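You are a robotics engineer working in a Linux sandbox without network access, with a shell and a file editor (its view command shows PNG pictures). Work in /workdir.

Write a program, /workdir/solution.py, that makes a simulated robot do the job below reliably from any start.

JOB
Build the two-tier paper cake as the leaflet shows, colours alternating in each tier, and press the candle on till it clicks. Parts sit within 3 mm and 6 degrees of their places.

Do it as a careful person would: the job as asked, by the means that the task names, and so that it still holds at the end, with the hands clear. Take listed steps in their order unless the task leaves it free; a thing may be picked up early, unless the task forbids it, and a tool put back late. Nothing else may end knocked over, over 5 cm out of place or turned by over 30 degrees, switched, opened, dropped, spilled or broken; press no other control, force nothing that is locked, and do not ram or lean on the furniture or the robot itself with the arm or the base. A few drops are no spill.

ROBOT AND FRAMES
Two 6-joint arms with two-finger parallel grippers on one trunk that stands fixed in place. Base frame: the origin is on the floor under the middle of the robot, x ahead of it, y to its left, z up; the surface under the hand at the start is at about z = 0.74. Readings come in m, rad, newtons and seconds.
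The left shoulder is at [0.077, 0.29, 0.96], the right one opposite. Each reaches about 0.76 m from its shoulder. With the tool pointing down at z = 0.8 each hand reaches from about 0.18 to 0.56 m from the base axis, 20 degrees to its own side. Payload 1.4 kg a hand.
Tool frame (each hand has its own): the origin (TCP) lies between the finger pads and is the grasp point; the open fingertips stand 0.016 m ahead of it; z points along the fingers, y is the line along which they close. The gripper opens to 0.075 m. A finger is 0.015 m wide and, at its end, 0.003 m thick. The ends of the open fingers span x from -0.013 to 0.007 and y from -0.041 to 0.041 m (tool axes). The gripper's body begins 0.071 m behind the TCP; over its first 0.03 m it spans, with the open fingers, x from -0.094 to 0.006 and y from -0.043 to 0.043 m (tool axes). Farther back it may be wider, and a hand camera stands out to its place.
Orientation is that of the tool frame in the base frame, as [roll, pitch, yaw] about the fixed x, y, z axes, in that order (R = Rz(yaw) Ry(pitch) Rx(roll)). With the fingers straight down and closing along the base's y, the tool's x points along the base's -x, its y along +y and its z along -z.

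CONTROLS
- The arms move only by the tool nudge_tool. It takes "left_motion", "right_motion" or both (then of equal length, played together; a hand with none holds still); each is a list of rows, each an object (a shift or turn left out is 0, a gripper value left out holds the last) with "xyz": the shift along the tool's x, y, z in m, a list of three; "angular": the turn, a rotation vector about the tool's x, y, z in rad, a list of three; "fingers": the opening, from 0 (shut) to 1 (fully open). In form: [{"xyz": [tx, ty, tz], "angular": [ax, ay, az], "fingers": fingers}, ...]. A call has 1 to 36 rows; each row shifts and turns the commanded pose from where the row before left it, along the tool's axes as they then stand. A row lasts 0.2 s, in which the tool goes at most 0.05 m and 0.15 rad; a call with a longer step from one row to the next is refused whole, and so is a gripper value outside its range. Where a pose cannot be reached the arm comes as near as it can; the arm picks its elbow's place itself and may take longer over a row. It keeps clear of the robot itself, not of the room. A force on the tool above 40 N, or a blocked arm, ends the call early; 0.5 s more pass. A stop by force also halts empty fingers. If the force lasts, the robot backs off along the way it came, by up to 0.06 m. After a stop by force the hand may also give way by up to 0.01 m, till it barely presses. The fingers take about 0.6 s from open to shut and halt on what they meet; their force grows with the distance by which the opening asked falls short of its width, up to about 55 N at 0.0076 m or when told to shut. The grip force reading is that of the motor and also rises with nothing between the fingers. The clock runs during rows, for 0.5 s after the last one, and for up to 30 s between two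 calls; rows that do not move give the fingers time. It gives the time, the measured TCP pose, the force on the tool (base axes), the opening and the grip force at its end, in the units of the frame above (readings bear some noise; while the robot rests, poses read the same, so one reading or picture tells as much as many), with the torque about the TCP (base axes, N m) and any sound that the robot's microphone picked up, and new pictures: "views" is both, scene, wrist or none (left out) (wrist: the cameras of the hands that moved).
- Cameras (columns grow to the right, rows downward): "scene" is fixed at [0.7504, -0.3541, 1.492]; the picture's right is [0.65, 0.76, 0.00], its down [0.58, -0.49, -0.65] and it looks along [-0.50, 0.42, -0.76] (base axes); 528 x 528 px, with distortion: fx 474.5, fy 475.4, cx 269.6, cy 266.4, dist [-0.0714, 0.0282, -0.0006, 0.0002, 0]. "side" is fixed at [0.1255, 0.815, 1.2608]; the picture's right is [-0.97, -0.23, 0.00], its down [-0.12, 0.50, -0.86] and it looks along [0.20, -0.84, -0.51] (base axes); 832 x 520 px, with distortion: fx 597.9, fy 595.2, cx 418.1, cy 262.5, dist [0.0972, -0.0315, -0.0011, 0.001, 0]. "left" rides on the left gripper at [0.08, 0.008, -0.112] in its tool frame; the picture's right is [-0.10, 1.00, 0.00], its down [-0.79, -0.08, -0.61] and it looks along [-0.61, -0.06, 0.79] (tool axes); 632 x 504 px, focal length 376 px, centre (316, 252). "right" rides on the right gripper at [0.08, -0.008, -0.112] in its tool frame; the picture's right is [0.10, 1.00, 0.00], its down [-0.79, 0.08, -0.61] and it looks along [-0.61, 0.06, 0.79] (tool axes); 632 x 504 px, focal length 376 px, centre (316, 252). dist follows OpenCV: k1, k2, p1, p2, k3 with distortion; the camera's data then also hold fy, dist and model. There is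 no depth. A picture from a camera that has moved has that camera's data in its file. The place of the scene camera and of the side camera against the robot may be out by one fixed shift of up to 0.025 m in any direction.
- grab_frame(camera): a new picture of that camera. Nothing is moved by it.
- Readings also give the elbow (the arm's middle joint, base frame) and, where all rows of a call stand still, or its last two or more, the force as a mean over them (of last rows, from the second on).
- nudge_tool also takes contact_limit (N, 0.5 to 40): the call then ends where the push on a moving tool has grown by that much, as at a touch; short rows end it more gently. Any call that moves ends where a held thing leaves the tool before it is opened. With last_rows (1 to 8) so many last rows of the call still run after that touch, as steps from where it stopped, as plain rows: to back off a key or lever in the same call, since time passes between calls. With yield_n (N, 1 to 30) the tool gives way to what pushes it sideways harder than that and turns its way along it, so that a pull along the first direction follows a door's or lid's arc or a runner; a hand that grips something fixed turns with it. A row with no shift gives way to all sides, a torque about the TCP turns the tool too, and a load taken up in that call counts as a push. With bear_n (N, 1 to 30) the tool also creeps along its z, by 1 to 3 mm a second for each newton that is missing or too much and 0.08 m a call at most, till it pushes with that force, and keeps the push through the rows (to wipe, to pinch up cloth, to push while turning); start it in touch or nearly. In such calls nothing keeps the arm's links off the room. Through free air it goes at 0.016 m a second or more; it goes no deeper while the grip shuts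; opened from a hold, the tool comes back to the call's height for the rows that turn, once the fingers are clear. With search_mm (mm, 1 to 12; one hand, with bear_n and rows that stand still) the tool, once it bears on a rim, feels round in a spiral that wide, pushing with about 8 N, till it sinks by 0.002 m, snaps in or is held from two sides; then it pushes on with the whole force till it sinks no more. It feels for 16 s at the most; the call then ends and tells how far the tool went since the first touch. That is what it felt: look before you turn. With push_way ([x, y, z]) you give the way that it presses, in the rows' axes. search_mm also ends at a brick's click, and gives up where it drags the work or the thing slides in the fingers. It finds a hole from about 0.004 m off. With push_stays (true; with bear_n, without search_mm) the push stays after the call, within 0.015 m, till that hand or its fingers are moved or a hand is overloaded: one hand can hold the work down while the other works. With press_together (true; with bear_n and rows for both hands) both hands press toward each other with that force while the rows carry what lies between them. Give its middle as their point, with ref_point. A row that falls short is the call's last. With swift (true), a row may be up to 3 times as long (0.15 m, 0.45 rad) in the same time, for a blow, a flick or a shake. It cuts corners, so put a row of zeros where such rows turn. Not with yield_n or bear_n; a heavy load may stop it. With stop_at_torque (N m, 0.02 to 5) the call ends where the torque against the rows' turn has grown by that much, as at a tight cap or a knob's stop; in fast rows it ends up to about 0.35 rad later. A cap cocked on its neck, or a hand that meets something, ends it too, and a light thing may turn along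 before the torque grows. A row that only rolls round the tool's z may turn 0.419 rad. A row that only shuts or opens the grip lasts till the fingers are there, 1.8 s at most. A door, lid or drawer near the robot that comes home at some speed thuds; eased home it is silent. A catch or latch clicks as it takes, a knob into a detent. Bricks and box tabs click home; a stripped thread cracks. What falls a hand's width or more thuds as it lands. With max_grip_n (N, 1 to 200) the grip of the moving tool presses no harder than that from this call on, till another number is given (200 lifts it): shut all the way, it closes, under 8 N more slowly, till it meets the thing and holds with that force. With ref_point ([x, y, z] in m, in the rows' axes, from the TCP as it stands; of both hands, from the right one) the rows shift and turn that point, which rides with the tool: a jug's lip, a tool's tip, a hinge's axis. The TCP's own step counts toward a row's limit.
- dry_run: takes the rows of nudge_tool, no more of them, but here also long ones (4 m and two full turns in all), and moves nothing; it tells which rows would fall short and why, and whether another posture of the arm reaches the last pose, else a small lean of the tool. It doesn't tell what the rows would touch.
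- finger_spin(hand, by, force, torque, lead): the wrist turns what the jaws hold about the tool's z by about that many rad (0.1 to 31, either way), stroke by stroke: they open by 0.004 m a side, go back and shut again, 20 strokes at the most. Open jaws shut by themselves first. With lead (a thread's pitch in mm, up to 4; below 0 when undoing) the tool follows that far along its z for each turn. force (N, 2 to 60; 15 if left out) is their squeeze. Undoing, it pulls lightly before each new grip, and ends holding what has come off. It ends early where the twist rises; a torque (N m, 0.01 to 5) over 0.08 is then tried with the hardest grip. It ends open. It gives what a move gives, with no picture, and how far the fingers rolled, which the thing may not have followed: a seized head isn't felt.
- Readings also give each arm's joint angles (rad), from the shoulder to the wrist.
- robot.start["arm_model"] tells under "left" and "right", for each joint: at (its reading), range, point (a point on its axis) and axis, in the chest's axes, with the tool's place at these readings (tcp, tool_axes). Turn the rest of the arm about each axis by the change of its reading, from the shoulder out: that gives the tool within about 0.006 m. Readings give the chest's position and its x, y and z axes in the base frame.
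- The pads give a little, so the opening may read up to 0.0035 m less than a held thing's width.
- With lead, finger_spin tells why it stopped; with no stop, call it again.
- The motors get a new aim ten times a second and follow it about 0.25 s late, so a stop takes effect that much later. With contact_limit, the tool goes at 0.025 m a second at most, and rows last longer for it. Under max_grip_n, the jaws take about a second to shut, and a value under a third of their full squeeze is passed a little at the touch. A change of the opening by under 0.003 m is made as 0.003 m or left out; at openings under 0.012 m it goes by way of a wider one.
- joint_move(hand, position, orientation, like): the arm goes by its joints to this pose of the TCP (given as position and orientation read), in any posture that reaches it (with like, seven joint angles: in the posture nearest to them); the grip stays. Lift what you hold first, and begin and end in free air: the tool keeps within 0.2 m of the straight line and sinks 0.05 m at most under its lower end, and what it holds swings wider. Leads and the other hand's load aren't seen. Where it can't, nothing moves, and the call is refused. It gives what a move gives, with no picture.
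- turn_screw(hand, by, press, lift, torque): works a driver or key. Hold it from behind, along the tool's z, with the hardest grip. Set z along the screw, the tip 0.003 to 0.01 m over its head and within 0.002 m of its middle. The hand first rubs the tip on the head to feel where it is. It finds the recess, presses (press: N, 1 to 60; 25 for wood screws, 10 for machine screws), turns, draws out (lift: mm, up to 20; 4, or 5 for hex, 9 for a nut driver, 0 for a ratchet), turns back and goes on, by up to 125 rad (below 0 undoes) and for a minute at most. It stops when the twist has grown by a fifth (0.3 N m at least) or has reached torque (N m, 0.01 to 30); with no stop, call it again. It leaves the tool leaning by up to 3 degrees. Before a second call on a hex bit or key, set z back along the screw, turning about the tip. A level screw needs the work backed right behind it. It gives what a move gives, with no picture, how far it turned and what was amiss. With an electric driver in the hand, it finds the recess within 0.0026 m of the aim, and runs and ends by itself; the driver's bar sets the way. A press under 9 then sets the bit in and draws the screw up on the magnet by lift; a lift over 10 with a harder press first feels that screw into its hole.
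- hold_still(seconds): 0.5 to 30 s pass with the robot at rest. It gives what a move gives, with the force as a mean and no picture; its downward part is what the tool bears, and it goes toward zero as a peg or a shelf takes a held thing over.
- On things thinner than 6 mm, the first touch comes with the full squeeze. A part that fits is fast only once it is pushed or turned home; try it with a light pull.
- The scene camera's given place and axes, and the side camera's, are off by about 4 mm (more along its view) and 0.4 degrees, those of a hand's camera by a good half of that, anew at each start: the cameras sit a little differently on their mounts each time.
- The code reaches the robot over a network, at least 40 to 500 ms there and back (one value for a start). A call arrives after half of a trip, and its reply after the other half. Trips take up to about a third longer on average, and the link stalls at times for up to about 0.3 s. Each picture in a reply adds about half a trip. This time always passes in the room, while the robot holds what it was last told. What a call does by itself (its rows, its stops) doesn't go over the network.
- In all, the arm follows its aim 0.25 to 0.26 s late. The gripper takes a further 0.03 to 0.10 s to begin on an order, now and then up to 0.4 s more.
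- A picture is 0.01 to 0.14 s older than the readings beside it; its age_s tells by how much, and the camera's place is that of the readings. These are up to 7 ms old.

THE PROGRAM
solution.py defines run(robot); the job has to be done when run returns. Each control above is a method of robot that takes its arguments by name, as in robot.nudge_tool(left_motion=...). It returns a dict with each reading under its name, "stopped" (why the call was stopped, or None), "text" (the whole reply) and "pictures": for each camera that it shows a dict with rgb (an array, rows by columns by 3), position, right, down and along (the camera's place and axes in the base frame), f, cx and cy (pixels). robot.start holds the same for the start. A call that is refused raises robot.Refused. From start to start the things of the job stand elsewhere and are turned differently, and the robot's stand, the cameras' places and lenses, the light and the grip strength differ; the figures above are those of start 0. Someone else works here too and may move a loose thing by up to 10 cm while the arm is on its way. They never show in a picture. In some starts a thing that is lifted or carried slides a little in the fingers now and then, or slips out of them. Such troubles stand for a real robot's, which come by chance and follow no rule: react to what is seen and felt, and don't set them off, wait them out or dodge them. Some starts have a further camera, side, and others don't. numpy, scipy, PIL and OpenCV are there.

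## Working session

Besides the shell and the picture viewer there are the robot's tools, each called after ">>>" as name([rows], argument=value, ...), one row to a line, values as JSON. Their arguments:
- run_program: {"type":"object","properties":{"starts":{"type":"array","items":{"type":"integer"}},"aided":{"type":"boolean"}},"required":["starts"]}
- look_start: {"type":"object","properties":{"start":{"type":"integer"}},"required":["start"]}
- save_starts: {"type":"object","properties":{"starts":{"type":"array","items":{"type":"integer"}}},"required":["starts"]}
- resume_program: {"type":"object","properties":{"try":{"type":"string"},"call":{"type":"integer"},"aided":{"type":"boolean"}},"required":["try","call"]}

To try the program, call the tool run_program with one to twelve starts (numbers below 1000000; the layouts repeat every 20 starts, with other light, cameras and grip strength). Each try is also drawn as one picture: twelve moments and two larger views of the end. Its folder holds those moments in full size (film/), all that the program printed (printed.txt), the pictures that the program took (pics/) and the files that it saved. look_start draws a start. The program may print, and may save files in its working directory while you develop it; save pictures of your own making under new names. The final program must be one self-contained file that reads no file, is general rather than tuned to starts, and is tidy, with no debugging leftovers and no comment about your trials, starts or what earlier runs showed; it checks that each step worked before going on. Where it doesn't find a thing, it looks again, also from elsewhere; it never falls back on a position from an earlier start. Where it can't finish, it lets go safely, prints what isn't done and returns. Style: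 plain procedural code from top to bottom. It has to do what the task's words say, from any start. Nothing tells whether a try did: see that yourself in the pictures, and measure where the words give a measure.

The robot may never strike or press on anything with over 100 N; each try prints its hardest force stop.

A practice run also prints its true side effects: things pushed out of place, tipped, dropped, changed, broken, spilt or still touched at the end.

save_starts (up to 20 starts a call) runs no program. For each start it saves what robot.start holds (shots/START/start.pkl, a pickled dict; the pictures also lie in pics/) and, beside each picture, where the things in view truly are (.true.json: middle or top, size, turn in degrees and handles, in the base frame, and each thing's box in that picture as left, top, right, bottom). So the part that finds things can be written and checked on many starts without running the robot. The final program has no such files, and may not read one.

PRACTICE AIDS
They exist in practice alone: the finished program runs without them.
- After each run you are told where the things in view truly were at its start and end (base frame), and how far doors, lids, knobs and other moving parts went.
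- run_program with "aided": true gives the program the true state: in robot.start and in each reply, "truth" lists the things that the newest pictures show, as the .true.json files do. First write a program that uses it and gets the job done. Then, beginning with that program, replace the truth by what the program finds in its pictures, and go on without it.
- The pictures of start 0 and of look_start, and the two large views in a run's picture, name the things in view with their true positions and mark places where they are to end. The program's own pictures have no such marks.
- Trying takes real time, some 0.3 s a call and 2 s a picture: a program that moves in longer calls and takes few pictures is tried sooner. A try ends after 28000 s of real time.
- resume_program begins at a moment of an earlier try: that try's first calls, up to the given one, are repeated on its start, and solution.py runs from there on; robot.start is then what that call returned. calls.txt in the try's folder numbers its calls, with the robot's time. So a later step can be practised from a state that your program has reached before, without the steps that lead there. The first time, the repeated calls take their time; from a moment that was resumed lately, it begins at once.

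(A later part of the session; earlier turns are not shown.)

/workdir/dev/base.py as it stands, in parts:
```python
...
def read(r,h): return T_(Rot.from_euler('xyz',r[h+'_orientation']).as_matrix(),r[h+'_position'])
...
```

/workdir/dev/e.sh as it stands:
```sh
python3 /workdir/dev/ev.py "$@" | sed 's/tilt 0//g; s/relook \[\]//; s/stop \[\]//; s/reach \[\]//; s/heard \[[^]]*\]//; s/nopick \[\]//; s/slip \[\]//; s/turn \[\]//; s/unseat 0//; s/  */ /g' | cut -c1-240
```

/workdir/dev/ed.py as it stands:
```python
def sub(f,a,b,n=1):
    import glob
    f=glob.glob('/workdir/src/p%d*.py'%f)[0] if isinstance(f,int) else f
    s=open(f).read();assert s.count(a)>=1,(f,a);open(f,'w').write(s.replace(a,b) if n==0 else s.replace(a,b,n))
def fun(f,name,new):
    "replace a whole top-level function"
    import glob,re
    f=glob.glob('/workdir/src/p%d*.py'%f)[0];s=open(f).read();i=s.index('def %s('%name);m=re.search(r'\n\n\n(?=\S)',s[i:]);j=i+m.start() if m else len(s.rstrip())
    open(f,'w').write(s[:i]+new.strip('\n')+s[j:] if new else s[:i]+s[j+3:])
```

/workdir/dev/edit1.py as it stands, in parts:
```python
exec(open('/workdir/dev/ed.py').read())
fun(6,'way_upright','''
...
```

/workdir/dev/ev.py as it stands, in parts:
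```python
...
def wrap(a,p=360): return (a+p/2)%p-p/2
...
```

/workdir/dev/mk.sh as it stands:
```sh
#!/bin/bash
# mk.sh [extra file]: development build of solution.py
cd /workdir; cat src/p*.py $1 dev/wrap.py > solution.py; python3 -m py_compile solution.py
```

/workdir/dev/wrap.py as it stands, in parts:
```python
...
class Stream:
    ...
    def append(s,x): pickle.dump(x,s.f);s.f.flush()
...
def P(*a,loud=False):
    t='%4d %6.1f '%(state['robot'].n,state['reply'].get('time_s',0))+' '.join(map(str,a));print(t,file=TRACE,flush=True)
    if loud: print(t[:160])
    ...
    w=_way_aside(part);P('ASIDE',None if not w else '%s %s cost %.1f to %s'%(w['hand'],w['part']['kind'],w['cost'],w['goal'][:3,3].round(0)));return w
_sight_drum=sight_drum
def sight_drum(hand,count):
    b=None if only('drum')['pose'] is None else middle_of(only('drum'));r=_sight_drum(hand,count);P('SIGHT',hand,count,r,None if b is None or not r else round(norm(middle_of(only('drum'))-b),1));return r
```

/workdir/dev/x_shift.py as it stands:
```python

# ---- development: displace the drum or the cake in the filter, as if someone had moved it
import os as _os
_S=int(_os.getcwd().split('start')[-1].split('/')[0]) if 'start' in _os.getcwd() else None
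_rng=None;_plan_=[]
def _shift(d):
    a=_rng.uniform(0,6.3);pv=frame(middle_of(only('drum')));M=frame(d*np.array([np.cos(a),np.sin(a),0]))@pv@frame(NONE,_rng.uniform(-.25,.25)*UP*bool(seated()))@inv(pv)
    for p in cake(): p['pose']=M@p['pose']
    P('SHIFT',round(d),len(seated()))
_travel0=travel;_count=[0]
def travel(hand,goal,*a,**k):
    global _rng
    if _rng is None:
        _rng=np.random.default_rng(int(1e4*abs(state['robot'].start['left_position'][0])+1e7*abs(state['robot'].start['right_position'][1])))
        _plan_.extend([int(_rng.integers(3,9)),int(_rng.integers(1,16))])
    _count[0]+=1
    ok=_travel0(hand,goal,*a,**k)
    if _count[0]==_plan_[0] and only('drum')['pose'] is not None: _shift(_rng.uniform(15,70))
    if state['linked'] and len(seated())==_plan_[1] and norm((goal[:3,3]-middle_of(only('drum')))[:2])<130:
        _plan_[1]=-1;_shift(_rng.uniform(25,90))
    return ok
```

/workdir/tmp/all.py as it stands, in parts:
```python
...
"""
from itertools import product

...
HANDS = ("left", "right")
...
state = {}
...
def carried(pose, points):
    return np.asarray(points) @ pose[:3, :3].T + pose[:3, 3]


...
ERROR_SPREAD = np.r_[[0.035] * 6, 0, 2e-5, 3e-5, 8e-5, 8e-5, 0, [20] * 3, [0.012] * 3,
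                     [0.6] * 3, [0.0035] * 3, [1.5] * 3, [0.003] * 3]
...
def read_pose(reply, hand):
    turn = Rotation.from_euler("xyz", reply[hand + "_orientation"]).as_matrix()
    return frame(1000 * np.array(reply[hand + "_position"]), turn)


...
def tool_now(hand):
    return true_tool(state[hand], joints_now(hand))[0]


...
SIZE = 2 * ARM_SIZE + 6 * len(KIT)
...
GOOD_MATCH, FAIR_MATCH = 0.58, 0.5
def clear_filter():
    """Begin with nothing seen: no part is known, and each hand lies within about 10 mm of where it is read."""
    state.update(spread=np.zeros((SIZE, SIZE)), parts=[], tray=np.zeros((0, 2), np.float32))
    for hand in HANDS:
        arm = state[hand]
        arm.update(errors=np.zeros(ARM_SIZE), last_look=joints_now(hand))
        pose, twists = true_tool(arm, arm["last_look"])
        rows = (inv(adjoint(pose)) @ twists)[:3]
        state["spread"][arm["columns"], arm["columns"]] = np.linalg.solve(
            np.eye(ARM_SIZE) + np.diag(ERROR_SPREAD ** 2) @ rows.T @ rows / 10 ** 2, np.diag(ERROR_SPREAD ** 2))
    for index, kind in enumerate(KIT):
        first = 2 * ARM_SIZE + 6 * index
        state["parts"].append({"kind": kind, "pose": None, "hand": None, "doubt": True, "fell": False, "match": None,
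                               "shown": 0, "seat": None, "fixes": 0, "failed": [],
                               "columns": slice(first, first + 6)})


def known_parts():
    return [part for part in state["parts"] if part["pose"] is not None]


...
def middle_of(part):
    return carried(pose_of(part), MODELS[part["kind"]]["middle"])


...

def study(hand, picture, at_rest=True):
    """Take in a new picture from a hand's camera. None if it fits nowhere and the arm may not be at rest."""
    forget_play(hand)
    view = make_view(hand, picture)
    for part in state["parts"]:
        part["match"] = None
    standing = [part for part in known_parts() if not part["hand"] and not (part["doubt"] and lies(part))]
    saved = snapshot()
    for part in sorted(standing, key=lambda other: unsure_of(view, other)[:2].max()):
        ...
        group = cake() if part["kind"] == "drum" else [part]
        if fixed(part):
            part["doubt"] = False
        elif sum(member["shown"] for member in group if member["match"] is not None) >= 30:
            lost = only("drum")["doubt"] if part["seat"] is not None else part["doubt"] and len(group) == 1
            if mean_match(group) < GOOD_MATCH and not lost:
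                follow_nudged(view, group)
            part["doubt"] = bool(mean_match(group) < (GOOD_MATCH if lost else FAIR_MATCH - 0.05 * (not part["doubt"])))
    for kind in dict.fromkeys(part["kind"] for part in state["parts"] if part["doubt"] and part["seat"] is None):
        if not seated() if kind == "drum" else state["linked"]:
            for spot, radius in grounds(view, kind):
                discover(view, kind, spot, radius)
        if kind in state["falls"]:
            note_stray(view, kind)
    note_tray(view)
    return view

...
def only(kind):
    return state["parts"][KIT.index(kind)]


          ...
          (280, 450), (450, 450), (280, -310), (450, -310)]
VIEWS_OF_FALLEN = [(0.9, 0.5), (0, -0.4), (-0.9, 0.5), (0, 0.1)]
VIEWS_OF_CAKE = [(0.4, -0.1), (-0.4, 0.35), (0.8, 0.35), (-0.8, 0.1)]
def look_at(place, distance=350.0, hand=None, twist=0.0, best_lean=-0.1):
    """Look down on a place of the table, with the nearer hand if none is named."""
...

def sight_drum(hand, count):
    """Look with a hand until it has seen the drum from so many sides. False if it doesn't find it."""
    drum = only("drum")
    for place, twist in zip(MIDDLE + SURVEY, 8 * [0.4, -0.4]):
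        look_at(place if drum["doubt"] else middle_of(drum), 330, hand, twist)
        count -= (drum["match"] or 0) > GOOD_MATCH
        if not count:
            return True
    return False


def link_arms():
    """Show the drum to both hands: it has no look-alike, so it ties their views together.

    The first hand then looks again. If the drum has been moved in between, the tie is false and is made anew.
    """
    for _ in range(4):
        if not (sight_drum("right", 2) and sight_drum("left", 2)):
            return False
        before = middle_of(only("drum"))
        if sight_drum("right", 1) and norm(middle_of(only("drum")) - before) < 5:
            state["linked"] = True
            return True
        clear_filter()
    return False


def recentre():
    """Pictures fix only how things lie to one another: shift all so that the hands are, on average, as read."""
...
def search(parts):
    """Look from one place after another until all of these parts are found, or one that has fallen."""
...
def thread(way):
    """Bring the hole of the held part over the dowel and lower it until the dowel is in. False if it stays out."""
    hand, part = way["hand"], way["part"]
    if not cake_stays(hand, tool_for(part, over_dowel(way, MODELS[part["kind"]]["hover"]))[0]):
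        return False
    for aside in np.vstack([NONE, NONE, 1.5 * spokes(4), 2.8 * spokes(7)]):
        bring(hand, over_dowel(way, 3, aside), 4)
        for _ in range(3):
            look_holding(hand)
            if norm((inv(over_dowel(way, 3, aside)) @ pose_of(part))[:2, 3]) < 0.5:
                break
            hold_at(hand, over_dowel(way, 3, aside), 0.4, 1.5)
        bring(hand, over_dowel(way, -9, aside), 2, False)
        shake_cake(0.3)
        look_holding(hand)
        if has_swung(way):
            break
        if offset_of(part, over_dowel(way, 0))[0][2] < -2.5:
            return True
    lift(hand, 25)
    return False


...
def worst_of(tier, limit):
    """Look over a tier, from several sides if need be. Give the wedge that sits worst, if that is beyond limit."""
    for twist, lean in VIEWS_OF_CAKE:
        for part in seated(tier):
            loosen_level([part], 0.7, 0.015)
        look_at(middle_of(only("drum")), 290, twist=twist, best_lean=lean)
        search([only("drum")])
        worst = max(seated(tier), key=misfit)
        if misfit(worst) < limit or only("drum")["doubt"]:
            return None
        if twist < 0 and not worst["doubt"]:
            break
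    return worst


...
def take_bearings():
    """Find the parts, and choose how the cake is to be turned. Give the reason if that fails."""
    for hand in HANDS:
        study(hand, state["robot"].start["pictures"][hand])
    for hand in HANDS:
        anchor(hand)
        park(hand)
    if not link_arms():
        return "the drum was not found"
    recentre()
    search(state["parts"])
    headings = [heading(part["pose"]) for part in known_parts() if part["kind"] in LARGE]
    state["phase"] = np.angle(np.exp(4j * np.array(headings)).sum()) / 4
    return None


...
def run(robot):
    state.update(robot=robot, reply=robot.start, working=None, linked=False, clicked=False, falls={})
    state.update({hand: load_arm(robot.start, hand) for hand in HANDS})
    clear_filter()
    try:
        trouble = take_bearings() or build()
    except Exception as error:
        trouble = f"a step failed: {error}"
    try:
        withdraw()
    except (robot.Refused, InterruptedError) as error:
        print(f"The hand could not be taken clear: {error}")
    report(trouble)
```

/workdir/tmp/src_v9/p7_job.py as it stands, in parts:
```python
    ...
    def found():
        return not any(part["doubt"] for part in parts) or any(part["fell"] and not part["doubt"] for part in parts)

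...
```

```bash
cd /workdir; cat > tmp/e1.py <<'E'
exec(open('/workdir/dev/ed.py').read())
sub(1,"from itertools import product","from itertools import permutations, product")
sub(4,"state.update(spread=np.zeros((SIZE, SIZE)), parts=[], tray=np.zeros((0, 2), np.float32))",
      "state.update(spread=np.zeros((SIZE, SIZE)), parts=[], tray=np.zeros((0, 2), np.float32), linked=False)")
sub(4,'''def known_parts():''','''def strained():
    """Whether the pictures could be fitted only by making an arm's errors far larger than they can be."""
    return any(norm(state[hand]["errors"] / (ERROR_SPREAD + 1e-12)) > 7 for hand in HANDS)


def known_parts():''')
sub(4,'''def study(hand, picture, at_rest=True):''','''def doubt_doubles():
    """Where two like parts seem to stand in one place, one has been taken for the other."""
    for part, other in permutations([part for part in known_parts() if not part["hand"]], 2):
        if part["kind"] == other["kind"] and part["seat"] is None and not other["doubt"]:
            part["doubt"] |= bool(norm(middle_of(part) - middle_of(other)) < 20)


def study(hand, picture, at_rest=True):''')
sub(4,'''    for kind in dict.fromkeys(part["kind"] for part in state["parts"] if part["doubt"] and part["seat"] is None):''',
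'''    doubt_doubles()
    for kind in dict.fromkeys(part["kind"] for part in state["parts"] if part["doubt"] and part["seat"] is None):''')
fun(7,'sight_drum','''def sight_drum(hand, place, twist):
    """Look for the drum at a place. Give where it is, going by the readings alone, or None."""
    if look_at(place, 330, hand, twist) and (only("drum")["match"] or 0) > GOOD_MATCH:
        return carried(read_pose(state["reply"], hand) @ inv(tool_now(hand)), middle_of(only("drum")))
    return None
''')
fun(7,'link_arms','''def link_arms():
    """Show the drum to both hands: it has no look-alike, so it ties their views together. False if it isn't found.

    The last look repeats the first. If the drum has been moved in between, the tie is false and is made anew.
    """
    for _ in range(4):
        search([only("drum")])
        if only("drum")["doubt"]:
            return False
        place = middle_of(only("drum"))
        clear_filter()
        sights = [sight_drum(hand, place, twist) for hand, twist in VIEWS_OF_DRUM]
        if all(sight is not None for sight in sights) and norm(sights[0] - sights[-1]) < 8:
            break
    state["linked"] = True
    return True
''')
sub(7,'''VIEWS_OF_FALLEN =''','''VIEWS_OF_DRUM = [("right", 0.4), ("right", -0.4), ("left", 0.4), ("left", -0.4), ("right", 0.4)]
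VIEWS_OF_FALLEN =''')
sub(7,'''    if not link_arms():
        return "the drum was not found"
    recentre()
    search(state["parts"])
''','''    for _ in range(3):
        if not link_arms():
            return "the drum was not found"
        recentre()
        search(state["parts"])
        if not strained():
            break
''')
sub(7,'''        search([only("drum")])
        search(parts)
''','''        search([part for part in state["parts"] if part["kind"] != kind and part["seat"] is None])
        search([only("drum")])
        search(parts)
''')
sub(7,"working=None, linked=False, clicked=False","working=None, clicked=False")
E
python3 tmp/e1.py; cat dev/ed.py; grep -n '"linked"\|linked' src/p*.py; grep -n "def search" -A18 src/p7*.py | head -5
```

```text
def sub(f,a,b,n=1):
    import glob
    f=glob.glob('/workdir/src/p%d*.py'%f)[0] if isinstance(f,int) else f
    s=open(f).read();assert s.count(a)>=1,(f,a);open(f,'w').write(s.replace(a,b) if n==0 else s.replace(a,b,n))
def fun(f,name,new):
    "replace a whole top-level function"
    import glob,re
    f=glob.glob('/workdir/src/p%d*.py'%f)[0];s=open(f).read();i=s.index('def %s('%name);m=re.search(r'\n\n\n(?=\S)',s[i:]);j=i+m.start() if m else len(s.rstrip())
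    open(f,'w').write(s[:i]+new.strip('\n')+s[j:] if new else s[:i]+s[j+3:])
src/p4_vision.py:10:    state.update(spread=np.zeros((SIZE, SIZE)), parts=[], tray=np.zeros((0, 2), np.float32), linked=False)
src/p4_vision.py:736:        if not seated() if kind == "drum" else state["linked"]:
src/p7_job.py:164:    state["linked"] = True
197:def search(parts):
198-    """Look from one place after another until all of these parts are found, or one that has fallen."""
199-    known = [part for part in parts if part["pose"] is not None]
200-    for distance, twist, bar in ((350, 0, GOOD_MATCH), (290, 0.5, GOOD_MATCH), (320, -0.5, FAIR_MATCH)):
201-        for part in known:
```

```bash
cd /workdir; sed -i 's/ERROR_SPREAD + 1e-12/ERROR_SPREAD + 1e-9/' src/p4*.py; python3 - <<'E'
s=open('dev/wrap.py').read()
i=s.index('_sight_drum=sight_drum')
s=s[:i]+'''_sight_drum=sight_drum
SIGHTS=[]
def sight_drum(hand,place,twist):
    r=_sight_drum(hand,place,twist);P('SIGHT',hand,twist,r,None if r is None or len(SIGHTS)%5<4 or SIGHTS[-4] is None else 'diff %.1f'%norm(r-SIGHTS[-4]));SIGHTS.append(r);return r
_strained=strained
def strained():
    r=_strained();P('STRAIN',r,*['%.1f'%norm(state[h]["errors"]/(ERROR_SPREAD+1e-9)) for h in HANDS]);return r
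'''
open('dev/wrap.py','w').write(s)
s=open('dev/x_shift.py').read()
s=s.replace("    P('SHIFT'","    for r in SIGHTS:\n        if r is not None: r+=carried(M,pv[:3,3])-pv[:3,3]\n    P('SHIFT'").replace("_rng.uniform(15,70)","_rng.uniform(10,50)")
open('dev/x_shift.py','w').write(s)
E
bash dev/mk.sh dev/x_shift.py; du -sh runs/* | sort -h | tail -2; rm -rf runs/04[0-6]_*/pics runs/03*_*/pics runs/03*/log.stream runs/03*/v*.jpg; df -h . | tail -1
```

```text
1002M	runs/045_start386
1.1G	runs/035_start294
/dev/vda        252G   57G   25G  70% /
```

>>> run_program(starts=[464,480,481,482,483,484,485,486,487,488], aided=true)

```text
start 464: the program ran to its end; ended at 1265 s after 628 calls; force stops 0; side effects: none; picture: runs/051_start464/film.png
truly, at the start (base frame, m): gold cake drum middle [0.338, 0.089, 0.804], turned -94.0 degrees; large pink cake wedge middle [0.23, 0.264, 0.772], turned -4.0 degrees; large brown cake wedge middle [0.238, 0.344, 0.772], turned 176.0 degrees; large pink cake wedge middle [0.333, 0.338, 0.772], turned -4.0 degrees; large brown cake wedge middle [0.24, 0.424, 0.772], turned -4.0 degrees; large pink cake wedge middle [0.341, 0.417, 0.772], turned 176.0 degrees; large brown cake wedge middle [0.331, 0.258, 0.772], turned 176.0 degrees; large pink cake wedge middle [0.426, 0.252, 0.772], turned -4.0 degrees; large brown cake wedge middle [0.434, 0.331, 0.772], turned 176.0 degrees; small tier board middle [0.387, -0.228, 0.778], turned -74.0 degrees; small yellow cake wedge middle [0.205, -0.075, 0.768], turned 5.0 degrees; small white cake wedge middle [0.199, -0.154, 0.768], turned -11.0 degrees; small yellow cake wedge middle [0.274, -0.079, 0.768], turned -15.0 degrees; small white cake wedge middle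 [0.194, -0.235, 0.768], turned 2.0 degrees; small yellow cake wedge middle [0.264, -0.24, 0.768], turned 8.0 degrees; small white cake wedge middle [0.269, -0.159, 0.768], turned -8.0 degrees
truly, at the end (base frame, m): gold cake drum middle [0.338, 0.089, 0.804], turned -94.0 degrees; large pink cake wedge middle [0.341, 0.138, 0.784], turned 87.0 degrees; large brown cake wedge middle [0.306, 0.125, 0.784], turned 132.0 degrees; large pink cake wedge middle [0.334, 0.04, 0.784], turned -93.0 degrees; large brown cake wedge middle [0.375, 0.122, 0.784], turned 42.0 degrees; large pink cake wedge middle [0.288, 0.092, 0.784], turned 176.0 degrees; large brown cake wedge middle [0.301, 0.056, 0.784], turned -138.0 degrees; large pink cake wedge middle [0.388, 0.087, 0.784], turned -3.0 degrees; large brown cake wedge middle [0.371, 0.052, 0.784], turned -49.0 degrees; small tier board middle [0.338, 0.089, 0.823], turned 76.0 degrees; small yellow cake wedge middle [0.336, 0.058, 0.824], turned -93.0 degrees; small white cake wedge middle [0.31, 0.075, 0.824], turned -154.0 degrees; small yellow cake wedge middle [0.366, 0.104, 0.824], turned 27.0 degrees; small white cake wedge middle [0.365, 0.071, 0.824], turned -33.0 degrees; small yellow cake wedge middle [0.311, 0.107, 0.824], turned 146.0 degrees; small white cake wedge middle [0.339, 0.12, 0.824], turned 86.0 degrees
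The cake is built and the candle is on.
calls 628 cpu 100 MB 204

start 480: the program ran to its end; ended at 1361 s after 636 calls; force stops 0; side effects: none; picture: runs/051_start480/film.png
truly, at the start (base frame, m): gold cake drum middle [0.27, 0.071, 0.804], turned 4.0 degrees; large pink cake wedge middle [0.211, 0.233, 0.772], turned 1.0 degrees; large brown cake wedge middle [0.212, 0.313, 0.772], turned -179.0 degrees; large pink cake wedge middle [0.307, 0.315, 0.772], turned 1.0 degrees; large brown cake wedge middle [0.207, 0.393, 0.772], turned 1.0 degrees; large pink cake wedge middle [0.309, 0.396, 0.772], turned -179.0 degrees; large brown cake wedge middle [0.312, 0.236, 0.772], turned -179.0 degrees; large pink cake wedge middle [0.407, 0.238, 0.772], turned 1.0 degrees; large brown cake wedge middle [0.408, 0.318, 0.772], turned -179.0 degrees; small tier board middle [0.389, -0.231, 0.778], turned -89.0 degrees; small yellow cake wedge middle [0.215, -0.107, 0.768], turned 10.0 degrees; small white cake wedge middle [0.217, -0.186, 0.768], turned -6.0 degrees; small yellow cake wedge middle [0.285, -0.105, 0.768], turned -10.0 degrees; small white cake wedge middle [0.219, -0.267, 0.768], turned 7.0 degrees; small yellow cake wedge middle [0.289, -0.266, 0.768], turned 13.0 degrees; small white cake wedge middle [0.287, -0.185, 0.768], turned -3.0 degrees
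truly, at the end (base frame, m): gold cake drum middle [0.27, 0.071, 0.804], turned 4.0 degrees; large pink cake wedge middle [0.269, 0.12, 0.784], turned 92.0 degrees; large brown cake wedge middle [0.234, 0.105, 0.784], turned 137.0 degrees; large pink cake wedge middle [0.272, 0.021, 0.784], turned -88.0 degrees; large brown cake wedge middle [0.304, 0.107, 0.784], turned 47.0 degrees; large pink cake wedge middle [0.221, 0.069, 0.784], turned -179.0 degrees; large brown cake wedge middle [0.237, 0.035, 0.784], turned -133.0 degrees; large pink cake wedge middle [0.32, 0.074, 0.784], turned 2.0 degrees; large brown cake wedge middle [0.307, 0.038, 0.784], turned -43.0 degrees; small tier board middle [0.27, 0.071, 0.823], turned 56.0 degrees; small yellow cake wedge middle [0.297, 0.088, 0.824], turned 32.0 degrees; small white cake wedge middle [0.244, 0.054, 0.824], turned -148.0 degrees; small yellow cake wedge middle [0.27, 0.039, 0.824], turned -88.0 degrees; small white cake wedge middle [0.297, 0.057, 0.824], turned -28.0 degrees; small yellow cake wedge middle [0.242, 0.085, 0.824], turned 152.0 degrees; small white cake wedge middle [0.268, 0.102, 0.824], turned 92.0 degrees
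The cake is built and the candle is on.
calls 636 cpu 104 MB 206

start 481: the program ran to its end; ended at 1145 s after 628 calls; force stops 0; side effects: none; picture: runs/051_start481/film.png
truly, at the start (base frame, m): gold cake drum middle [0.437, 0.167, 0.804], turned -114.0 degrees; large pink cake wedge middle [0.33, 0.342, 0.772], turned -2.0 degrees; large brown cake wedge middle [0.335, 0.422, 0.772], turned 178.0 degrees; large pink cake wedge middle [0.43, 0.419, 0.772], turned -2.0 degrees; large brown cake wedge middle [0.335, 0.502, 0.772], turned -2.0 degrees; large pink cake wedge middle [0.436, 0.499, 0.772], turned 178.0 degrees; large brown cake wedge middle [0.431, 0.339, 0.772], turned 178.0 degrees; large pink cake wedge middle [0.526, 0.336, 0.772], turned -2.0 degrees; large brown cake wedge middle [0.531, 0.416, 0.772], turned 178.0 degrees; small tier board middle [0.502, -0.157, 0.778], turned -49.0 degrees; small yellow cake wedge middle [0.317, 0.002, 0.768], turned 7.0 degrees; small white cake wedge middle [0.314, -0.078, 0.768], turned -9.0 degrees; small yellow cake wedge middle [0.387, 0.0, 0.768], turned -13.0 degrees; small white cake wedge middle [0.312, -0.158, 0.768], turned 4.0 degrees; small yellow cake wedge middle [0.382, -0.161, 0.768], turned 10.0 degrees; small white cake wedge middle [0.37, -0.308, 0.763], turned 79.0 degrees
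truly, at the end (base frame, m): gold cake drum middle [0.437, 0.168, 0.804], turned -114.0 degrees; large pink cake wedge middle [0.435, 0.118, 0.784], turned -92.0 degrees; large brown cake wedge middle [0.472, 0.202, 0.784], turned 44.0 degrees; large pink cake wedge middle [0.487, 0.166, 0.784], turned -2.0 degrees; large brown cake wedge middle [0.47, 0.131, 0.784], turned -47.0 degrees; large pink cake wedge middle [0.387, 0.169, 0.784], turned 179.0 degrees; large brown cake wedge middle [0.401, 0.132, 0.784], turned -137.0 degrees; large pink cake wedge middle [0.438, 0.217, 0.784], turned 89.0 degrees; large brown cake wedge middle [0.402, 0.203, 0.784], turned 134.0 degrees; small tier board middle [0.437, 0.167, 0.823], turned 57.0 degrees; small yellow cake wedge middle [0.436, 0.136, 0.824], turned -90.0 degrees; small white cake wedge middle [0.437, 0.198, 0.824], turned 89.0 degrees; small yellow cake wedge middle [0.465, 0.183, 0.824], turned 28.0 degrees; small white cake wedge middle [0.464, 0.152, 0.824], turned -32.0 degrees; small yellow cake wedge middle [0.41, 0.183, 0.824], turned 150.0 degrees; small white cake wedge middle [0.409, 0.152, 0.824], turned -150.0 degrees
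The cake is built and the candle is on.
calls 628 cpu 99 MB 217

start 482: the program ran to its end; ended at 1136 s after 622 calls; force stops 0; side effects: none; picture: runs/051_start482/film.png
truly, at the start (base frame, m): gold cake drum middle [0.493, 0.075, 0.804], turned -92.0 degrees; large pink cake wedge middle [0.379, 0.247, 0.772], turned -2.0 degrees; large brown cake wedge middle [0.385, 0.327, 0.772], turned 178.0 degrees; large pink cake wedge middle [0.479, 0.324, 0.772], turned -2.0 degrees; large brown cake wedge middle [0.384, 0.407, 0.772], turned -2.0 degrees; large pink cake wedge middle [0.485, 0.404, 0.772], turned 178.0 degrees; large brown cake wedge middle [0.48, 0.244, 0.772], turned 178.0 degrees; large pink cake wedge middle [0.575, 0.24, 0.772], turned -2.0 degrees; large brown cake wedge middle [0.581, 0.32, 0.772], turned 178.0 degrees; small tier board middle [0.557, -0.247, 0.778], turned -78.0 degrees; small yellow cake wedge middle [0.364, -0.093, 0.768], turned 7.0 degrees; small white cake wedge middle [0.362, -0.172, 0.768], turned -9.0 degrees; small yellow cake wedge middle [0.434, -0.095, 0.768], turned -13.0 degrees; small white cake wedge middle [0.359, -0.253, 0.768], turned 4.0 degrees; small yellow cake wedge middle [0.429, -0.256, 0.768], turned 10.0 degrees; small white cake wedge middle [0.432, -0.175, 0.768], turned -6.0 degrees
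truly, at the end (base frame, m): gold cake drum middle [0.493, 0.075, 0.804], turned -92.0 degrees; large pink cake wedge middle [0.495, 0.124, 0.784], turned 87.0 degrees; large brown cake wedge middle [0.529, 0.108, 0.784], turned 43.0 degrees; large pink cake wedge middle [0.444, 0.078, 0.784], turned 177.0 degrees; large brown cake wedge middle [0.526, 0.039, 0.784], turned -48.0 degrees; large pink cake wedge middle [0.49, 0.025, 0.784], turned -93.0 degrees; large brown cake wedge middle [0.459, 0.112, 0.784], turned 132.0 degrees; large pink cake wedge middle [0.542, 0.073, 0.784], turned -3.0 degrees; large brown cake wedge middle [0.456, 0.041, 0.784], turned -137.0 degrees; small tier board middle [0.493, 0.075, 0.823], turned -6.0 degrees; small yellow cake wedge middle [0.466, 0.093, 0.824], turned 146.0 degrees; small white cake wedge middle [0.494, 0.107, 0.824], turned 87.0 degrees; small yellow cake wedge middle [0.52, 0.09, 0.824], turned 28.0 degrees; small white cake wedge middle [0.463, 0.061, 0.824], turned -154.0 degrees; small yellow cake wedge middle [0.491, 0.043, 0.824], turned -92.0 degrees; small white cake wedge middle [0.518, 0.059, 0.824], turned -32.0 degrees
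The cake is built and the candle is on.
calls 622 cpu 77 MB 217

start 483: the program ran to its end; ended at 1266 s after 715 calls; force stops 0; side effects: none; picture: runs/051_start483/film.png
truly, at the start (base frame, m): gold cake drum middle [0.384, 0.113, 0.804], turned -88.0 degrees; large pink cake wedge middle [0.258, 0.276, 0.772], turned 2.0 degrees; large brown cake wedge middle [0.258, 0.356, 0.772], turned -178.0 degrees; large pink cake wedge middle [0.353, 0.36, 0.772], turned 2.0 degrees; large brown cake wedge middle [0.252, 0.436, 0.772], turned 2.0 degrees; large pink cake wedge middle [0.353, 0.44, 0.772], turned -178.0 degrees; large brown cake wedge middle [0.359, 0.28, 0.772], turned -178.0 degrees; large pink cake wedge middle [0.454, 0.283, 0.772], turned 2.0 degrees; large brown cake wedge middle [0.454, 0.363, 0.772], turned -178.0 degrees; small tier board middle [0.443, -0.185, 0.778], turned -88.0 degrees; small yellow cake wedge middle [0.268, -0.064, 0.768], turned 11.0 degrees; small white cake wedge middle [0.271, -0.144, 0.768], turned -5.0 degrees; small yellow cake wedge middle [0.338, -0.061, 0.768], turned -9.0 degrees; small white cake wedge middle [0.274, -0.224, 0.768], turned 8.0 degrees; small yellow cake wedge middle [0.344, -0.222, 0.768], turned 14.0 degrees; small white cake wedge middle [0.34, -0.141, 0.768], turned -2.0 degrees
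truly, at the end (base frame, m): gold cake drum middle [0.384, 0.113, 0.804], turned -88.0 degrees; large pink cake wedge middle [0.382, 0.162, 0.784], turned 92.0 degrees; large brown cake wedge middle [0.347, 0.147, 0.784], turned 137.0 degrees; large pink cake wedge middle [0.434, 0.114, 0.784], turned 2.0 degrees; large brown cake wedge middle [0.417, 0.149, 0.784], turned 47.0 degrees; large pink cake wedge middle [0.334, 0.111, 0.784], turned -178.0 degrees; large brown cake wedge middle [0.42, 0.078, 0.784], turned -43.0 degrees; large pink cake wedge middle [0.384, 0.063, 0.784], turned -89.0 degrees; large brown cake wedge middle [0.349, 0.076, 0.784], turned -134.0 degrees; small tier board middle [0.384, 0.113, 0.823], turned -57.0 degrees; small yellow cake wedge middle [0.356, 0.128, 0.824], turned 152.0 degrees; small white cake wedge middle [0.382, 0.144, 0.824], turned 93.0 degrees; small yellow cake wedge middle [0.411, 0.13, 0.824], turned 34.0 degrees; small white cake wedge middle [0.357, 0.097, 0.824], turned -148.0 degrees; small yellow cake wedge middle [0.386, 0.08, 0.824], turned -87.0 degrees; small white cake wedge middle [0.412, 0.098, 0.824], turned -27.0 degrees
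The cake is built and the candle is on.
calls 715 cpu 96 MB 210

start 484: the program ran to its end; ended at 1254 s after 725 calls; force stops 0; side effects: none; picture: runs/051_start484/film.png
truly, at the start (base frame, m): gold cake drum middle [0.338, 0.089, 0.804], turned -94.0 degrees; large pink cake wedge middle [0.23, 0.264, 0.772], turned -4.0 degrees; large brown cake wedge middle [0.238, 0.344, 0.772], turned 176.0 degrees; large pink cake wedge middle [0.333, 0.338, 0.772], turned -4.0 degrees; large brown cake wedge middle [0.24, 0.424, 0.772], turned -4.0 degrees; large pink cake wedge middle [0.341, 0.417, 0.772], turned 176.0 degrees; large brown cake wedge middle [0.331, 0.258, 0.772], turned 176.0 degrees; large pink cake wedge middle [0.426, 0.252, 0.772], turned -4.0 degrees; large brown cake wedge middle [0.434, 0.331, 0.772], turned 176.0 degrees; small tier board middle [0.387, -0.228, 0.778], turned -74.0 degrees; small yellow cake wedge middle [0.205, -0.075, 0.768], turned 5.0 degrees; small white cake wedge middle [0.199, -0.154, 0.768], turned -11.0 degrees; small yellow cake wedge middle [0.274, -0.079, 0.768], turned -15.0 degrees; small yellow cake wedge middle [0.264, -0.24, 0.768], turned 8.0 degrees; small white cake wedge middle [0.269, -0.159, 0.768], turned -8.0 degrees; blue paper candle middle [0.382, -0.094, 0.779], turned 86.0 degrees
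truly, at the end (base frame, m): gold cake drum middle [0.339, 0.089, 0.804], turned -94.0 degrees; large pink cake wedge middle [0.342, 0.138, 0.784], turned 86.0 degrees; large brown cake wedge middle [0.375, 0.121, 0.784], turned 41.0 degrees; large pink cake wedge middle [0.335, 0.04, 0.784], turned -94.0 degrees; large brown cake wedge middle [0.371, 0.052, 0.784], turned -49.0 degrees; large pink cake wedge middle [0.289, 0.092, 0.784], turned 176.0 degrees; large brown cake wedge middle [0.306, 0.127, 0.784], turned 131.0 degrees; large pink cake wedge middle [0.388, 0.085, 0.784], turned -4.0 degrees; large brown cake wedge middle [0.301, 0.056, 0.784], turned -139.0 degrees; small tier board middle [0.339, 0.089, 0.823], turned 79.0 degrees; small yellow cake wedge middle [0.336, 0.057, 0.824], turned -96.0 degrees; small white cake wedge middle [0.341, 0.12, 0.824], turned 85.0 degrees; small yellow cake wedge middle [0.367, 0.102, 0.824], turned 25.0 degrees; small white cake wedge middle [0.365, 0.072, 0.824], turned -35.0 degrees; small yellow cake wedge middle [0.313, 0.107, 0.824], turned 144.0 degrees; small white cake wedge middle [0.311, 0.076, 0.824], turned -156.0 degrees
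the brown part slipped out of the fingers
The cake is built and the candle is on.
calls 725 cpu 123 MB 217

start 485: the program ran to its end; ended at 1118 s after 573 calls; force stops 0; side effects: none; picture: runs/051_start485/film.png
truly, at the start (base frame, m): gold cake drum middle [0.383, 0.175, 0.804], turned -17.0 degrees; large pink cake wedge middle [0.298, 0.342, 0.772], turned 2.0 degrees; large brown cake wedge middle [0.298, 0.422, 0.772], turned -178.0 degrees; large pink cake wedge middle [0.393, 0.426, 0.772], turned 2.0 degrees; large brown cake wedge middle [0.291, 0.502, 0.772], turned 2.0 degrees; large pink cake wedge middle [0.393, 0.506, 0.772], turned -178.0 degrees; large brown cake wedge middle [0.399, 0.346, 0.772], turned -178.0 degrees; large pink cake wedge middle [0.494, 0.35, 0.772], turned 2.0 degrees; large brown cake wedge middle [0.494, 0.43, 0.772], turned -178.0 degrees; small tier board middle [0.5, -0.133, 0.778], turned -11.0 degrees; small yellow cake wedge middle [0.309, 0.002, 0.768], turned 11.0 degrees; small white cake wedge middle [0.312, -0.077, 0.768], turned -5.0 degrees; small yellow cake wedge middle [0.379, 0.006, 0.768], turned -9.0 degrees; small white cake wedge middle [0.315, -0.158, 0.768], turned 8.0 degrees; small yellow cake wedge middle [0.385, -0.155, 0.768], turned 14.0 degrees; small white cake wedge middle [0.382, -0.075, 0.768], turned -2.0 degrees
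truly, at the end (base frame, m): gold cake drum middle [0.383, 0.175, 0.804], turned -17.0 degrees; large pink cake wedge middle [0.433, 0.178, 0.784], turned 3.0 degrees; large brown cake wedge middle [0.42, 0.143, 0.784], turned -42.0 degrees; large pink cake wedge middle [0.385, 0.126, 0.784], turned -88.0 degrees; large brown cake wedge middle [0.415, 0.212, 0.784], turned 48.0 degrees; large pink cake wedge middle [0.333, 0.173, 0.784], turned -177.0 degrees; large brown cake wedge middle [0.35, 0.139, 0.784], turned -132.0 degrees; large pink cake wedge middle [0.38, 0.225, 0.784], turned 94.0 degrees; large brown cake wedge middle [0.346, 0.208, 0.784], turned 139.0 degrees; small tier board middle [0.383, 0.176, 0.823], turned 19.0 degrees; small yellow cake wedge middle [0.385, 0.144, 0.824], turned -86.0 degrees; small white cake wedge middle [0.41, 0.161, 0.824], turned -26.0 degrees; small yellow cake wedge middle [0.409, 0.193, 0.824], turned 33.0 degrees; small white cake wedge middle [0.381, 0.208, 0.824], turned 93.0 degrees; small yellow cake wedge middle [0.354, 0.19, 0.824], turned 152.0 degrees; small white cake wedge middle [0.356, 0.159, 0.824], turned -147.0 degrees
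The cake is built and the candle is on.
calls 573 cpu 85 MB 214

start 486: the program ran to its end; ended at 1299 s after 685 calls; force stops 0; side effects: none; picture: runs/051_start486/film.png
truly, at the start (base frame, m): gold cake drum middle [0.441, 0.109, 0.804], turned -107.0 degrees; large pink cake wedge middle [0.373, 0.281, 0.772], turned -1.0 degrees; large brown cake wedge middle [0.377, 0.361, 0.772], turned 179.0 degrees; large pink cake wedge middle [0.472, 0.36, 0.772], turned -1.0 degrees; large brown cake wedge middle [0.375, 0.441, 0.772], turned -1.0 degrees; large pink cake wedge middle [0.476, 0.44, 0.772], turned 179.0 degrees; large brown cake wedge middle [0.475, 0.28, 0.772], turned 179.0 degrees; large pink cake wedge middle [0.569, 0.279, 0.772], turned -1.0 degrees; large brown cake wedge middle [0.573, 0.359, 0.772], turned 179.0 degrees; small tier board middle [0.536, -0.188, 0.778], turned -91.0 degrees; small yellow cake wedge middle [0.367, -0.059, 0.768], turned 8.0 degrees; small white cake wedge middle [0.366, -0.138, 0.768], turned -8.0 degrees; small yellow cake wedge middle [0.437, -0.059, 0.768], turned -12.0 degrees; small white cake wedge middle [0.365, -0.219, 0.768], turned 5.0 degrees; small yellow cake wedge middle [0.435, -0.254, 0.768], turned -80.0 degrees; small white cake wedge middle [0.436, -0.139, 0.768], turned -5.0 degrees
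truly, at the end (base frame, m): gold cake drum middle [0.441, 0.109, 0.804], turned -107.0 degrees; large pink cake wedge middle [0.44, 0.059, 0.784], turned -90.0 degrees; large brown cake wedge middle [0.477, 0.073, 0.784], turned -44.0 degrees; large pink cake wedge middle [0.491, 0.11, 0.784], turned 0.0 degrees; large brown cake wedge middle [0.406, 0.074, 0.784], turned -135.0 degrees; large pink cake wedge middle [0.441, 0.158, 0.784], turned 90.0 degrees; large brown cake wedge middle [0.406, 0.145, 0.784], turned 135.0 degrees; large pink cake wedge middle [0.392, 0.109, 0.784], turned -180.0 degrees; large brown cake wedge middle [0.476, 0.144, 0.784], turned 45.0 degrees; small tier board middle [0.441, 0.108, 0.823], turned -61.0 degrees; small yellow cake wedge middle [0.468, 0.126, 0.824], turned 32.0 degrees; small white cake wedge middle [0.439, 0.139, 0.824], turned 92.0 degrees; small yellow cake wedge middle [0.413, 0.123, 0.824], turned 152.0 degrees; small white cake wedge middle [0.414, 0.091, 0.824], turned -149.0 degrees; small yellow cake wedge middle [0.441, 0.076, 0.824], turned -88.0 degrees; small white cake wedge middle [0.469, 0.093, 0.824], turned -28.0 degrees
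the brown part slipped out of the fingers
The cake is built and the candle is on.
calls 685 cpu 97 MB 203

start 487: the program ran to its end; ended at 1203 s after 646 calls; force stops 0; side effects: none; picture: runs/051_start487/film.png
truly, at the start (base frame, m): gold cake drum middle [0.44, 0.098, 0.804], turned 179.0 degrees; large pink cake wedge middle [0.323, 0.292, 0.772], turned 0.0 degrees; large brown cake wedge middle [0.326, 0.372, 0.772], turned 180.0 degrees; large pink cake wedge middle [0.421, 0.371, 0.772], turned 0.0 degrees; large brown cake wedge middle [0.324, 0.452, 0.772], turned 0.0 degrees; large pink cake wedge middle [0.425, 0.451, 0.772], turned 180.0 degrees; large brown cake wedge middle [0.424, 0.291, 0.772], turned 180.0 degrees; large pink cake wedge middle [0.519, 0.291, 0.772], turned 0.0 degrees; large brown cake wedge middle [0.522, 0.371, 0.772], turned 180.0 degrees; small tier board middle [0.487, -0.177, 0.778], turned -90.0 degrees; small yellow cake wedge middle [0.317, -0.048, 0.768], turned 9.0 degrees; small white cake wedge middle [0.317, -0.128, 0.768], turned -7.0 degrees; small yellow cake wedge middle [0.387, -0.048, 0.768], turned -11.0 degrees; small white cake wedge middle [0.316, -0.208, 0.768], turned 6.0 degrees; small yellow cake wedge middle [0.386, -0.209, 0.768], turned 12.0 degrees; small white cake wedge middle [0.387, -0.128, 0.768], turned -4.0 degrees
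truly, at the end (base frame, m): gold cake drum middle [0.44, 0.098, 0.804], turned 179.0 degrees; large pink cake wedge middle [0.439, 0.049, 0.784], turned -90.0 degrees; large brown cake wedge middle [0.474, 0.133, 0.784], turned 45.0 degrees; large pink cake wedge middle [0.489, 0.098, 0.784], turned 0.0 degrees; large brown cake wedge middle [0.474, 0.063, 0.784], turned -45.0 degrees; large pink cake wedge middle [0.39, 0.098, 0.784], turned 179.0 degrees; large brown cake wedge middle [0.405, 0.064, 0.784], turned -136.0 degrees; large pink cake wedge middle [0.44, 0.147, 0.784], turned 90.0 degrees; large brown cake wedge middle [0.405, 0.133, 0.784], turned 134.0 degrees; small tier board middle [0.44, 0.098, 0.823], turned -62.0 degrees; small yellow cake wedge middle [0.412, 0.114, 0.824], turned 150.0 degrees; small white cake wedge middle [0.439, 0.129, 0.824], turned 90.0 degrees; small yellow cake wedge middle [0.467, 0.114, 0.824], turned 30.0 degrees; small white cake wedge middle [0.412, 0.082, 0.824], turned -151.0 degrees; small yellow cake wedge middle [0.44, 0.067, 0.824], turned -90.0 degrees; small white cake wedge middle [0.466, 0.083, 0.824], turned -30.0 degrees
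the brown part slipped out of the fingers
The cake is built and the candle is on.
calls 646 cpu 91 MB 217

start 488: the program ran to its end; ended at 1061 s after 623 calls; force stops 0; side effects: none; picture: runs/051_start488/film.png
truly, at the start (base frame, m): gold cake drum middle [0.31, 0.137, 0.804], turned -173.0 degrees; large pink cake wedge middle [0.226, 0.301, 0.772], turned -1.0 degrees; large brown cake wedge middle [0.231, 0.381, 0.772], turned 179.0 degrees; large pink cake wedge middle [0.326, 0.379, 0.772], turned -1.0 degrees; large brown cake wedge middle [0.23, 0.461, 0.772], turned -1.0 degrees; large pink cake wedge middle [0.331, 0.459, 0.772], turned 179.0 degrees; large brown cake wedge middle [0.327, 0.299, 0.772], turned 179.0 degrees; large pink cake wedge middle [0.422, 0.297, 0.772], turned -1.0 degrees; large brown cake wedge middle [0.427, 0.377, 0.772], turned 179.0 degrees; small tier board middle [0.409, -0.174, 0.778], turned -85.0 degrees; small yellow cake wedge middle [0.216, -0.039, 0.768], turned 8.0 degrees; small white cake wedge middle [0.214, -0.118, 0.768], turned -8.0 degrees; small yellow cake wedge middle [0.286, -0.039, 0.768], turned -12.0 degrees; small white cake wedge middle [0.212, -0.199, 0.768], turned 5.0 degrees; small yellow cake wedge middle [0.296, -0.221, 0.768], turned 47.0 degrees; small white cake wedge middle [0.284, -0.12, 0.768], turned -5.0 degrees
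truly, at the end (base frame, m): gold cake drum middle [0.31, 0.136, 0.804], turned -173.0 degrees; large pink cake wedge middle [0.31, 0.087, 0.784], turned -91.0 degrees; large brown cake wedge middle [0.276, 0.171, 0.784], turned 134.0 degrees; large pink cake wedge middle [0.261, 0.137, 0.784], turned 179.0 degrees; large brown cake wedge middle [0.346, 0.171, 0.784], turned 44.0 degrees; large pink cake wedge middle [0.312, 0.186, 0.784], turned 89.0 degrees; large brown cake wedge middle [0.275, 0.102, 0.784], turned -136.0 degrees; large pink cake wedge middle [0.36, 0.137, 0.784], turned -1.0 degrees; large brown cake wedge middle [0.345, 0.102, 0.784], turned -45.0 degrees; small tier board middle [0.31, 0.137, 0.823], turned 66.0 degrees; small yellow cake wedge middle [0.283, 0.153, 0.824], turned 149.0 degrees; small white cake wedge middle [0.31, 0.168, 0.824], turned 90.0 degrees; small yellow cake wedge middle [0.337, 0.152, 0.824], turned 29.0 degrees; small white cake wedge middle [0.283, 0.122, 0.824], turned -152.0 degrees; small yellow cake wedge middle [0.309, 0.106, 0.824], turned -91.0 degrees; small white cake wedge middle [0.337, 0.121, 0.824], turned -31.0 degrees
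The cake is built and the candle is on.
calls 623 cpu 90 MB 216
```

```bash
cd /workdir; bash dev/e.sh 051; for d in runs/051_*; do echo -n "${d#runs/051_start}: "; grep -h "SHIFT\|diff\|STRAIN\|None" $d/trace.txt | grep -v "look\|PLAN\|\] None" | awk '{if($3=="SIGHT") printf "%s %s; ", $3,$NF; else {for(i=3;i<=NF;i++) printf "%s ",$i; printf "; "}}'; echo; done
```

```text
051_start464 large 8/8 max 1.3mm 0.6deg small 6/6 max 0.9mm 1.0deg phase 0.4 | plans 17 relay 0 insp 5 trim 1 est 1.6/1.8 [] OK
051_start480 large 8/8 max 1.2mm 1.3deg small 6/6 max 1.4mm 0.5deg phase 0.2 | plans 18 relay 1 insp 5 trim 0 est 1.1/1.2 [] OK
051_start481 large 8/8 max 1.9mm 0.6deg small 6/6 max 1.7mm 1.4deg phase 0.8 | plans 18 relay 1 insp 5 trim 0 est 1.5/2.0 [] OK
051_start482 large 8/8 max 0.9mm 0.7deg small 6/6 max 2.0mm 1.1deg phase -0.3 | plans 16 relay 0 insp 5 trim 0 est 1.4/1.5 [] OK
051_start483 large 8/8 max 1.5mm 0.6deg small 6/6 max 1.5mm 1.7deg phase 0.6 | plans 17 relay 0 insp 6 trim 3 relook ['524'] est 1.7/0.9 [] OK
051_start484 large 8/8 max 1.4mm 0.0deg small 6/6 max 1.0mm 1.5deg phase -0.5 | plans 20 relay 2 insp 5 trim 0 nopick ['236'] slip ['222'] est 1.3/1.0 [] OK
051_start485 large 8/8 max 1.0mm 1.2deg small 6/6 max 1.4mm 1.0deg phase -0.2 | plans 18 relay 0 insp 5 trim 0 relook ['217', '340'] nopick ['152'] est 1.5/0.9 [] OK
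051_start486 large 8/8 max 1.4mm 1.1deg small 6/6 max 1.8mm 1.2deg phase 2.3 | plans 19 relay 1 insp 5 trim 0 relook ['177'] slip ['255'] est 1.3/1.4 [] OK
051_start487 large 8/8 max 1.2mm 0.8deg small 6/6 max 1.7mm 1.4deg phase 0.7 | plans 18 relay 1 insp 6 trim 0 turn ['-3.7', '-0.5'] slip ['224'] est 1.4/1.5 [] OK
051_start488 large 8/8 max 1.7mm 0.5deg small 6/6 max 1.8mm 1.1deg phase -0.4 | plans 16 relay 0 insp 5 trim 0 est 1.2/0.8 [] OK
464: SIGHT 1.1; STRAIN False 3.0 5.5 ; SHIFT 41 10 ; !! nudge_tool None ['heard: snap'] ; 
480: SHIFT 21 0 ; SIGHT 21.7; SIGHT 1.1; STRAIN False 3.7 4.4 ; SHIFT 63 14 ; !! nudge_tool None ['heard: snap'] ; 
481: SHIFT 30 0 ; SIGHT 31.3; SIGHT 1.5; STRAIN False 3.4 3.9 ; SHIFT 45 3 ; !! nudge_tool None ['heard: snap'] ; 
482: SIGHT 0.3; STRAIN False 3.8 3.8 ; SHIFT 87 12 ; !! nudge_tool None ['heard: snap'] ; 
483: SHIFT 44 0 ; SIGHT 43.6; SIGHT 1.5; STRAIN False 3.5 3.5 ; SHIFT 30 13 ; !! nudge_tool None ['heard: snap'] ; 
484: SHIFT 13 0 ; SIGHT 13.0; SIGHT 1.7; STRAIN False 3.2 5.0 ; SHIFT 70 5 ; !! nudge_tool None ['heard: snap'] ; 
485: SHIFT 31 0 ; SIGHT 30.3; SIGHT 1.9; STRAIN False 4.1 4.5 ; SHIFT 62 5 ; !! nudge_tool None ['heard: snap'] ; 
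486: SHIFT 44 0 ; SIGHT 43.6; SIGHT 1.3; STRAIN False 4.9 4.0 ; SHIFT 68 3 ; !! nudge_tool None ['heard: snap'] ; 
487: SHIFT 18 0 ; SIGHT 19.2; SIGHT 0.5; STRAIN False 4.4 4.5 ; SHIFT 86 8 ; !! nudge_tool None ['heard: snap'] ; 
488: SHIFT 15 0 ; SIGHT 14.3; SIGHT 1.6; STRAIN False 4.2 4.0 ; SHIFT 89 8 ; !! nudge_tool None ['heard: snap'] ; 
```

```bash
cd /workdir; rm -rf tmp/src_v14; cp -r src tmp/src_v14; cat src/p*.py > solution.py; python3 -m py_compile solution.py; awk 'length>120' solution.py; wc -l solution.py; python3 - <<'E'
import ast,re,collections
s=open('/workdir/solution.py').read();t=ast.parse(s)
names=[n.name for n in t.body if isinstance(n,ast.FunctionDef)]
for n in t.body:
    if isinstance(n,ast.Assign):
        for x in ast.walk(n.targets[0]):
            if isinstance(x,ast.Name): names.append(x.id)
    if isinstance(n,(ast.Import,ast.ImportFrom)): names+=[a.asname or a.name for a in n.names]
used=collections.Counter(x.id for x in ast.walk(t) if isinstance(x,ast.Name) and isinstance(x.ctx,ast.Load))
print('unused',[n for n in names if not used[n]]); print('dups',[n for n,c in collections.Counter(names).items() if c>1])
for f in [n for n in ast.walk(t) if isinstance(n,ast.FunctionDef)]:
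    st={x.id for x in ast.walk(f) if isinstance(x,ast.Name) and isinstance(x.ctx,ast.Store)}|{a.arg for a in f.args.args}
    ld={x.id for x in ast.walk(f) if isinstance(x,ast.Name) and isinstance(x.ctx,ast.Load)}
    if st-ld-{'_'}: print(f.name,st-ld-{'_'})
print(re.findall(r'open\(|truth|pickle|\.save|imwrite',s))
E
```

```text
2316 solution.py
unused ['run']
dups []
[]
```

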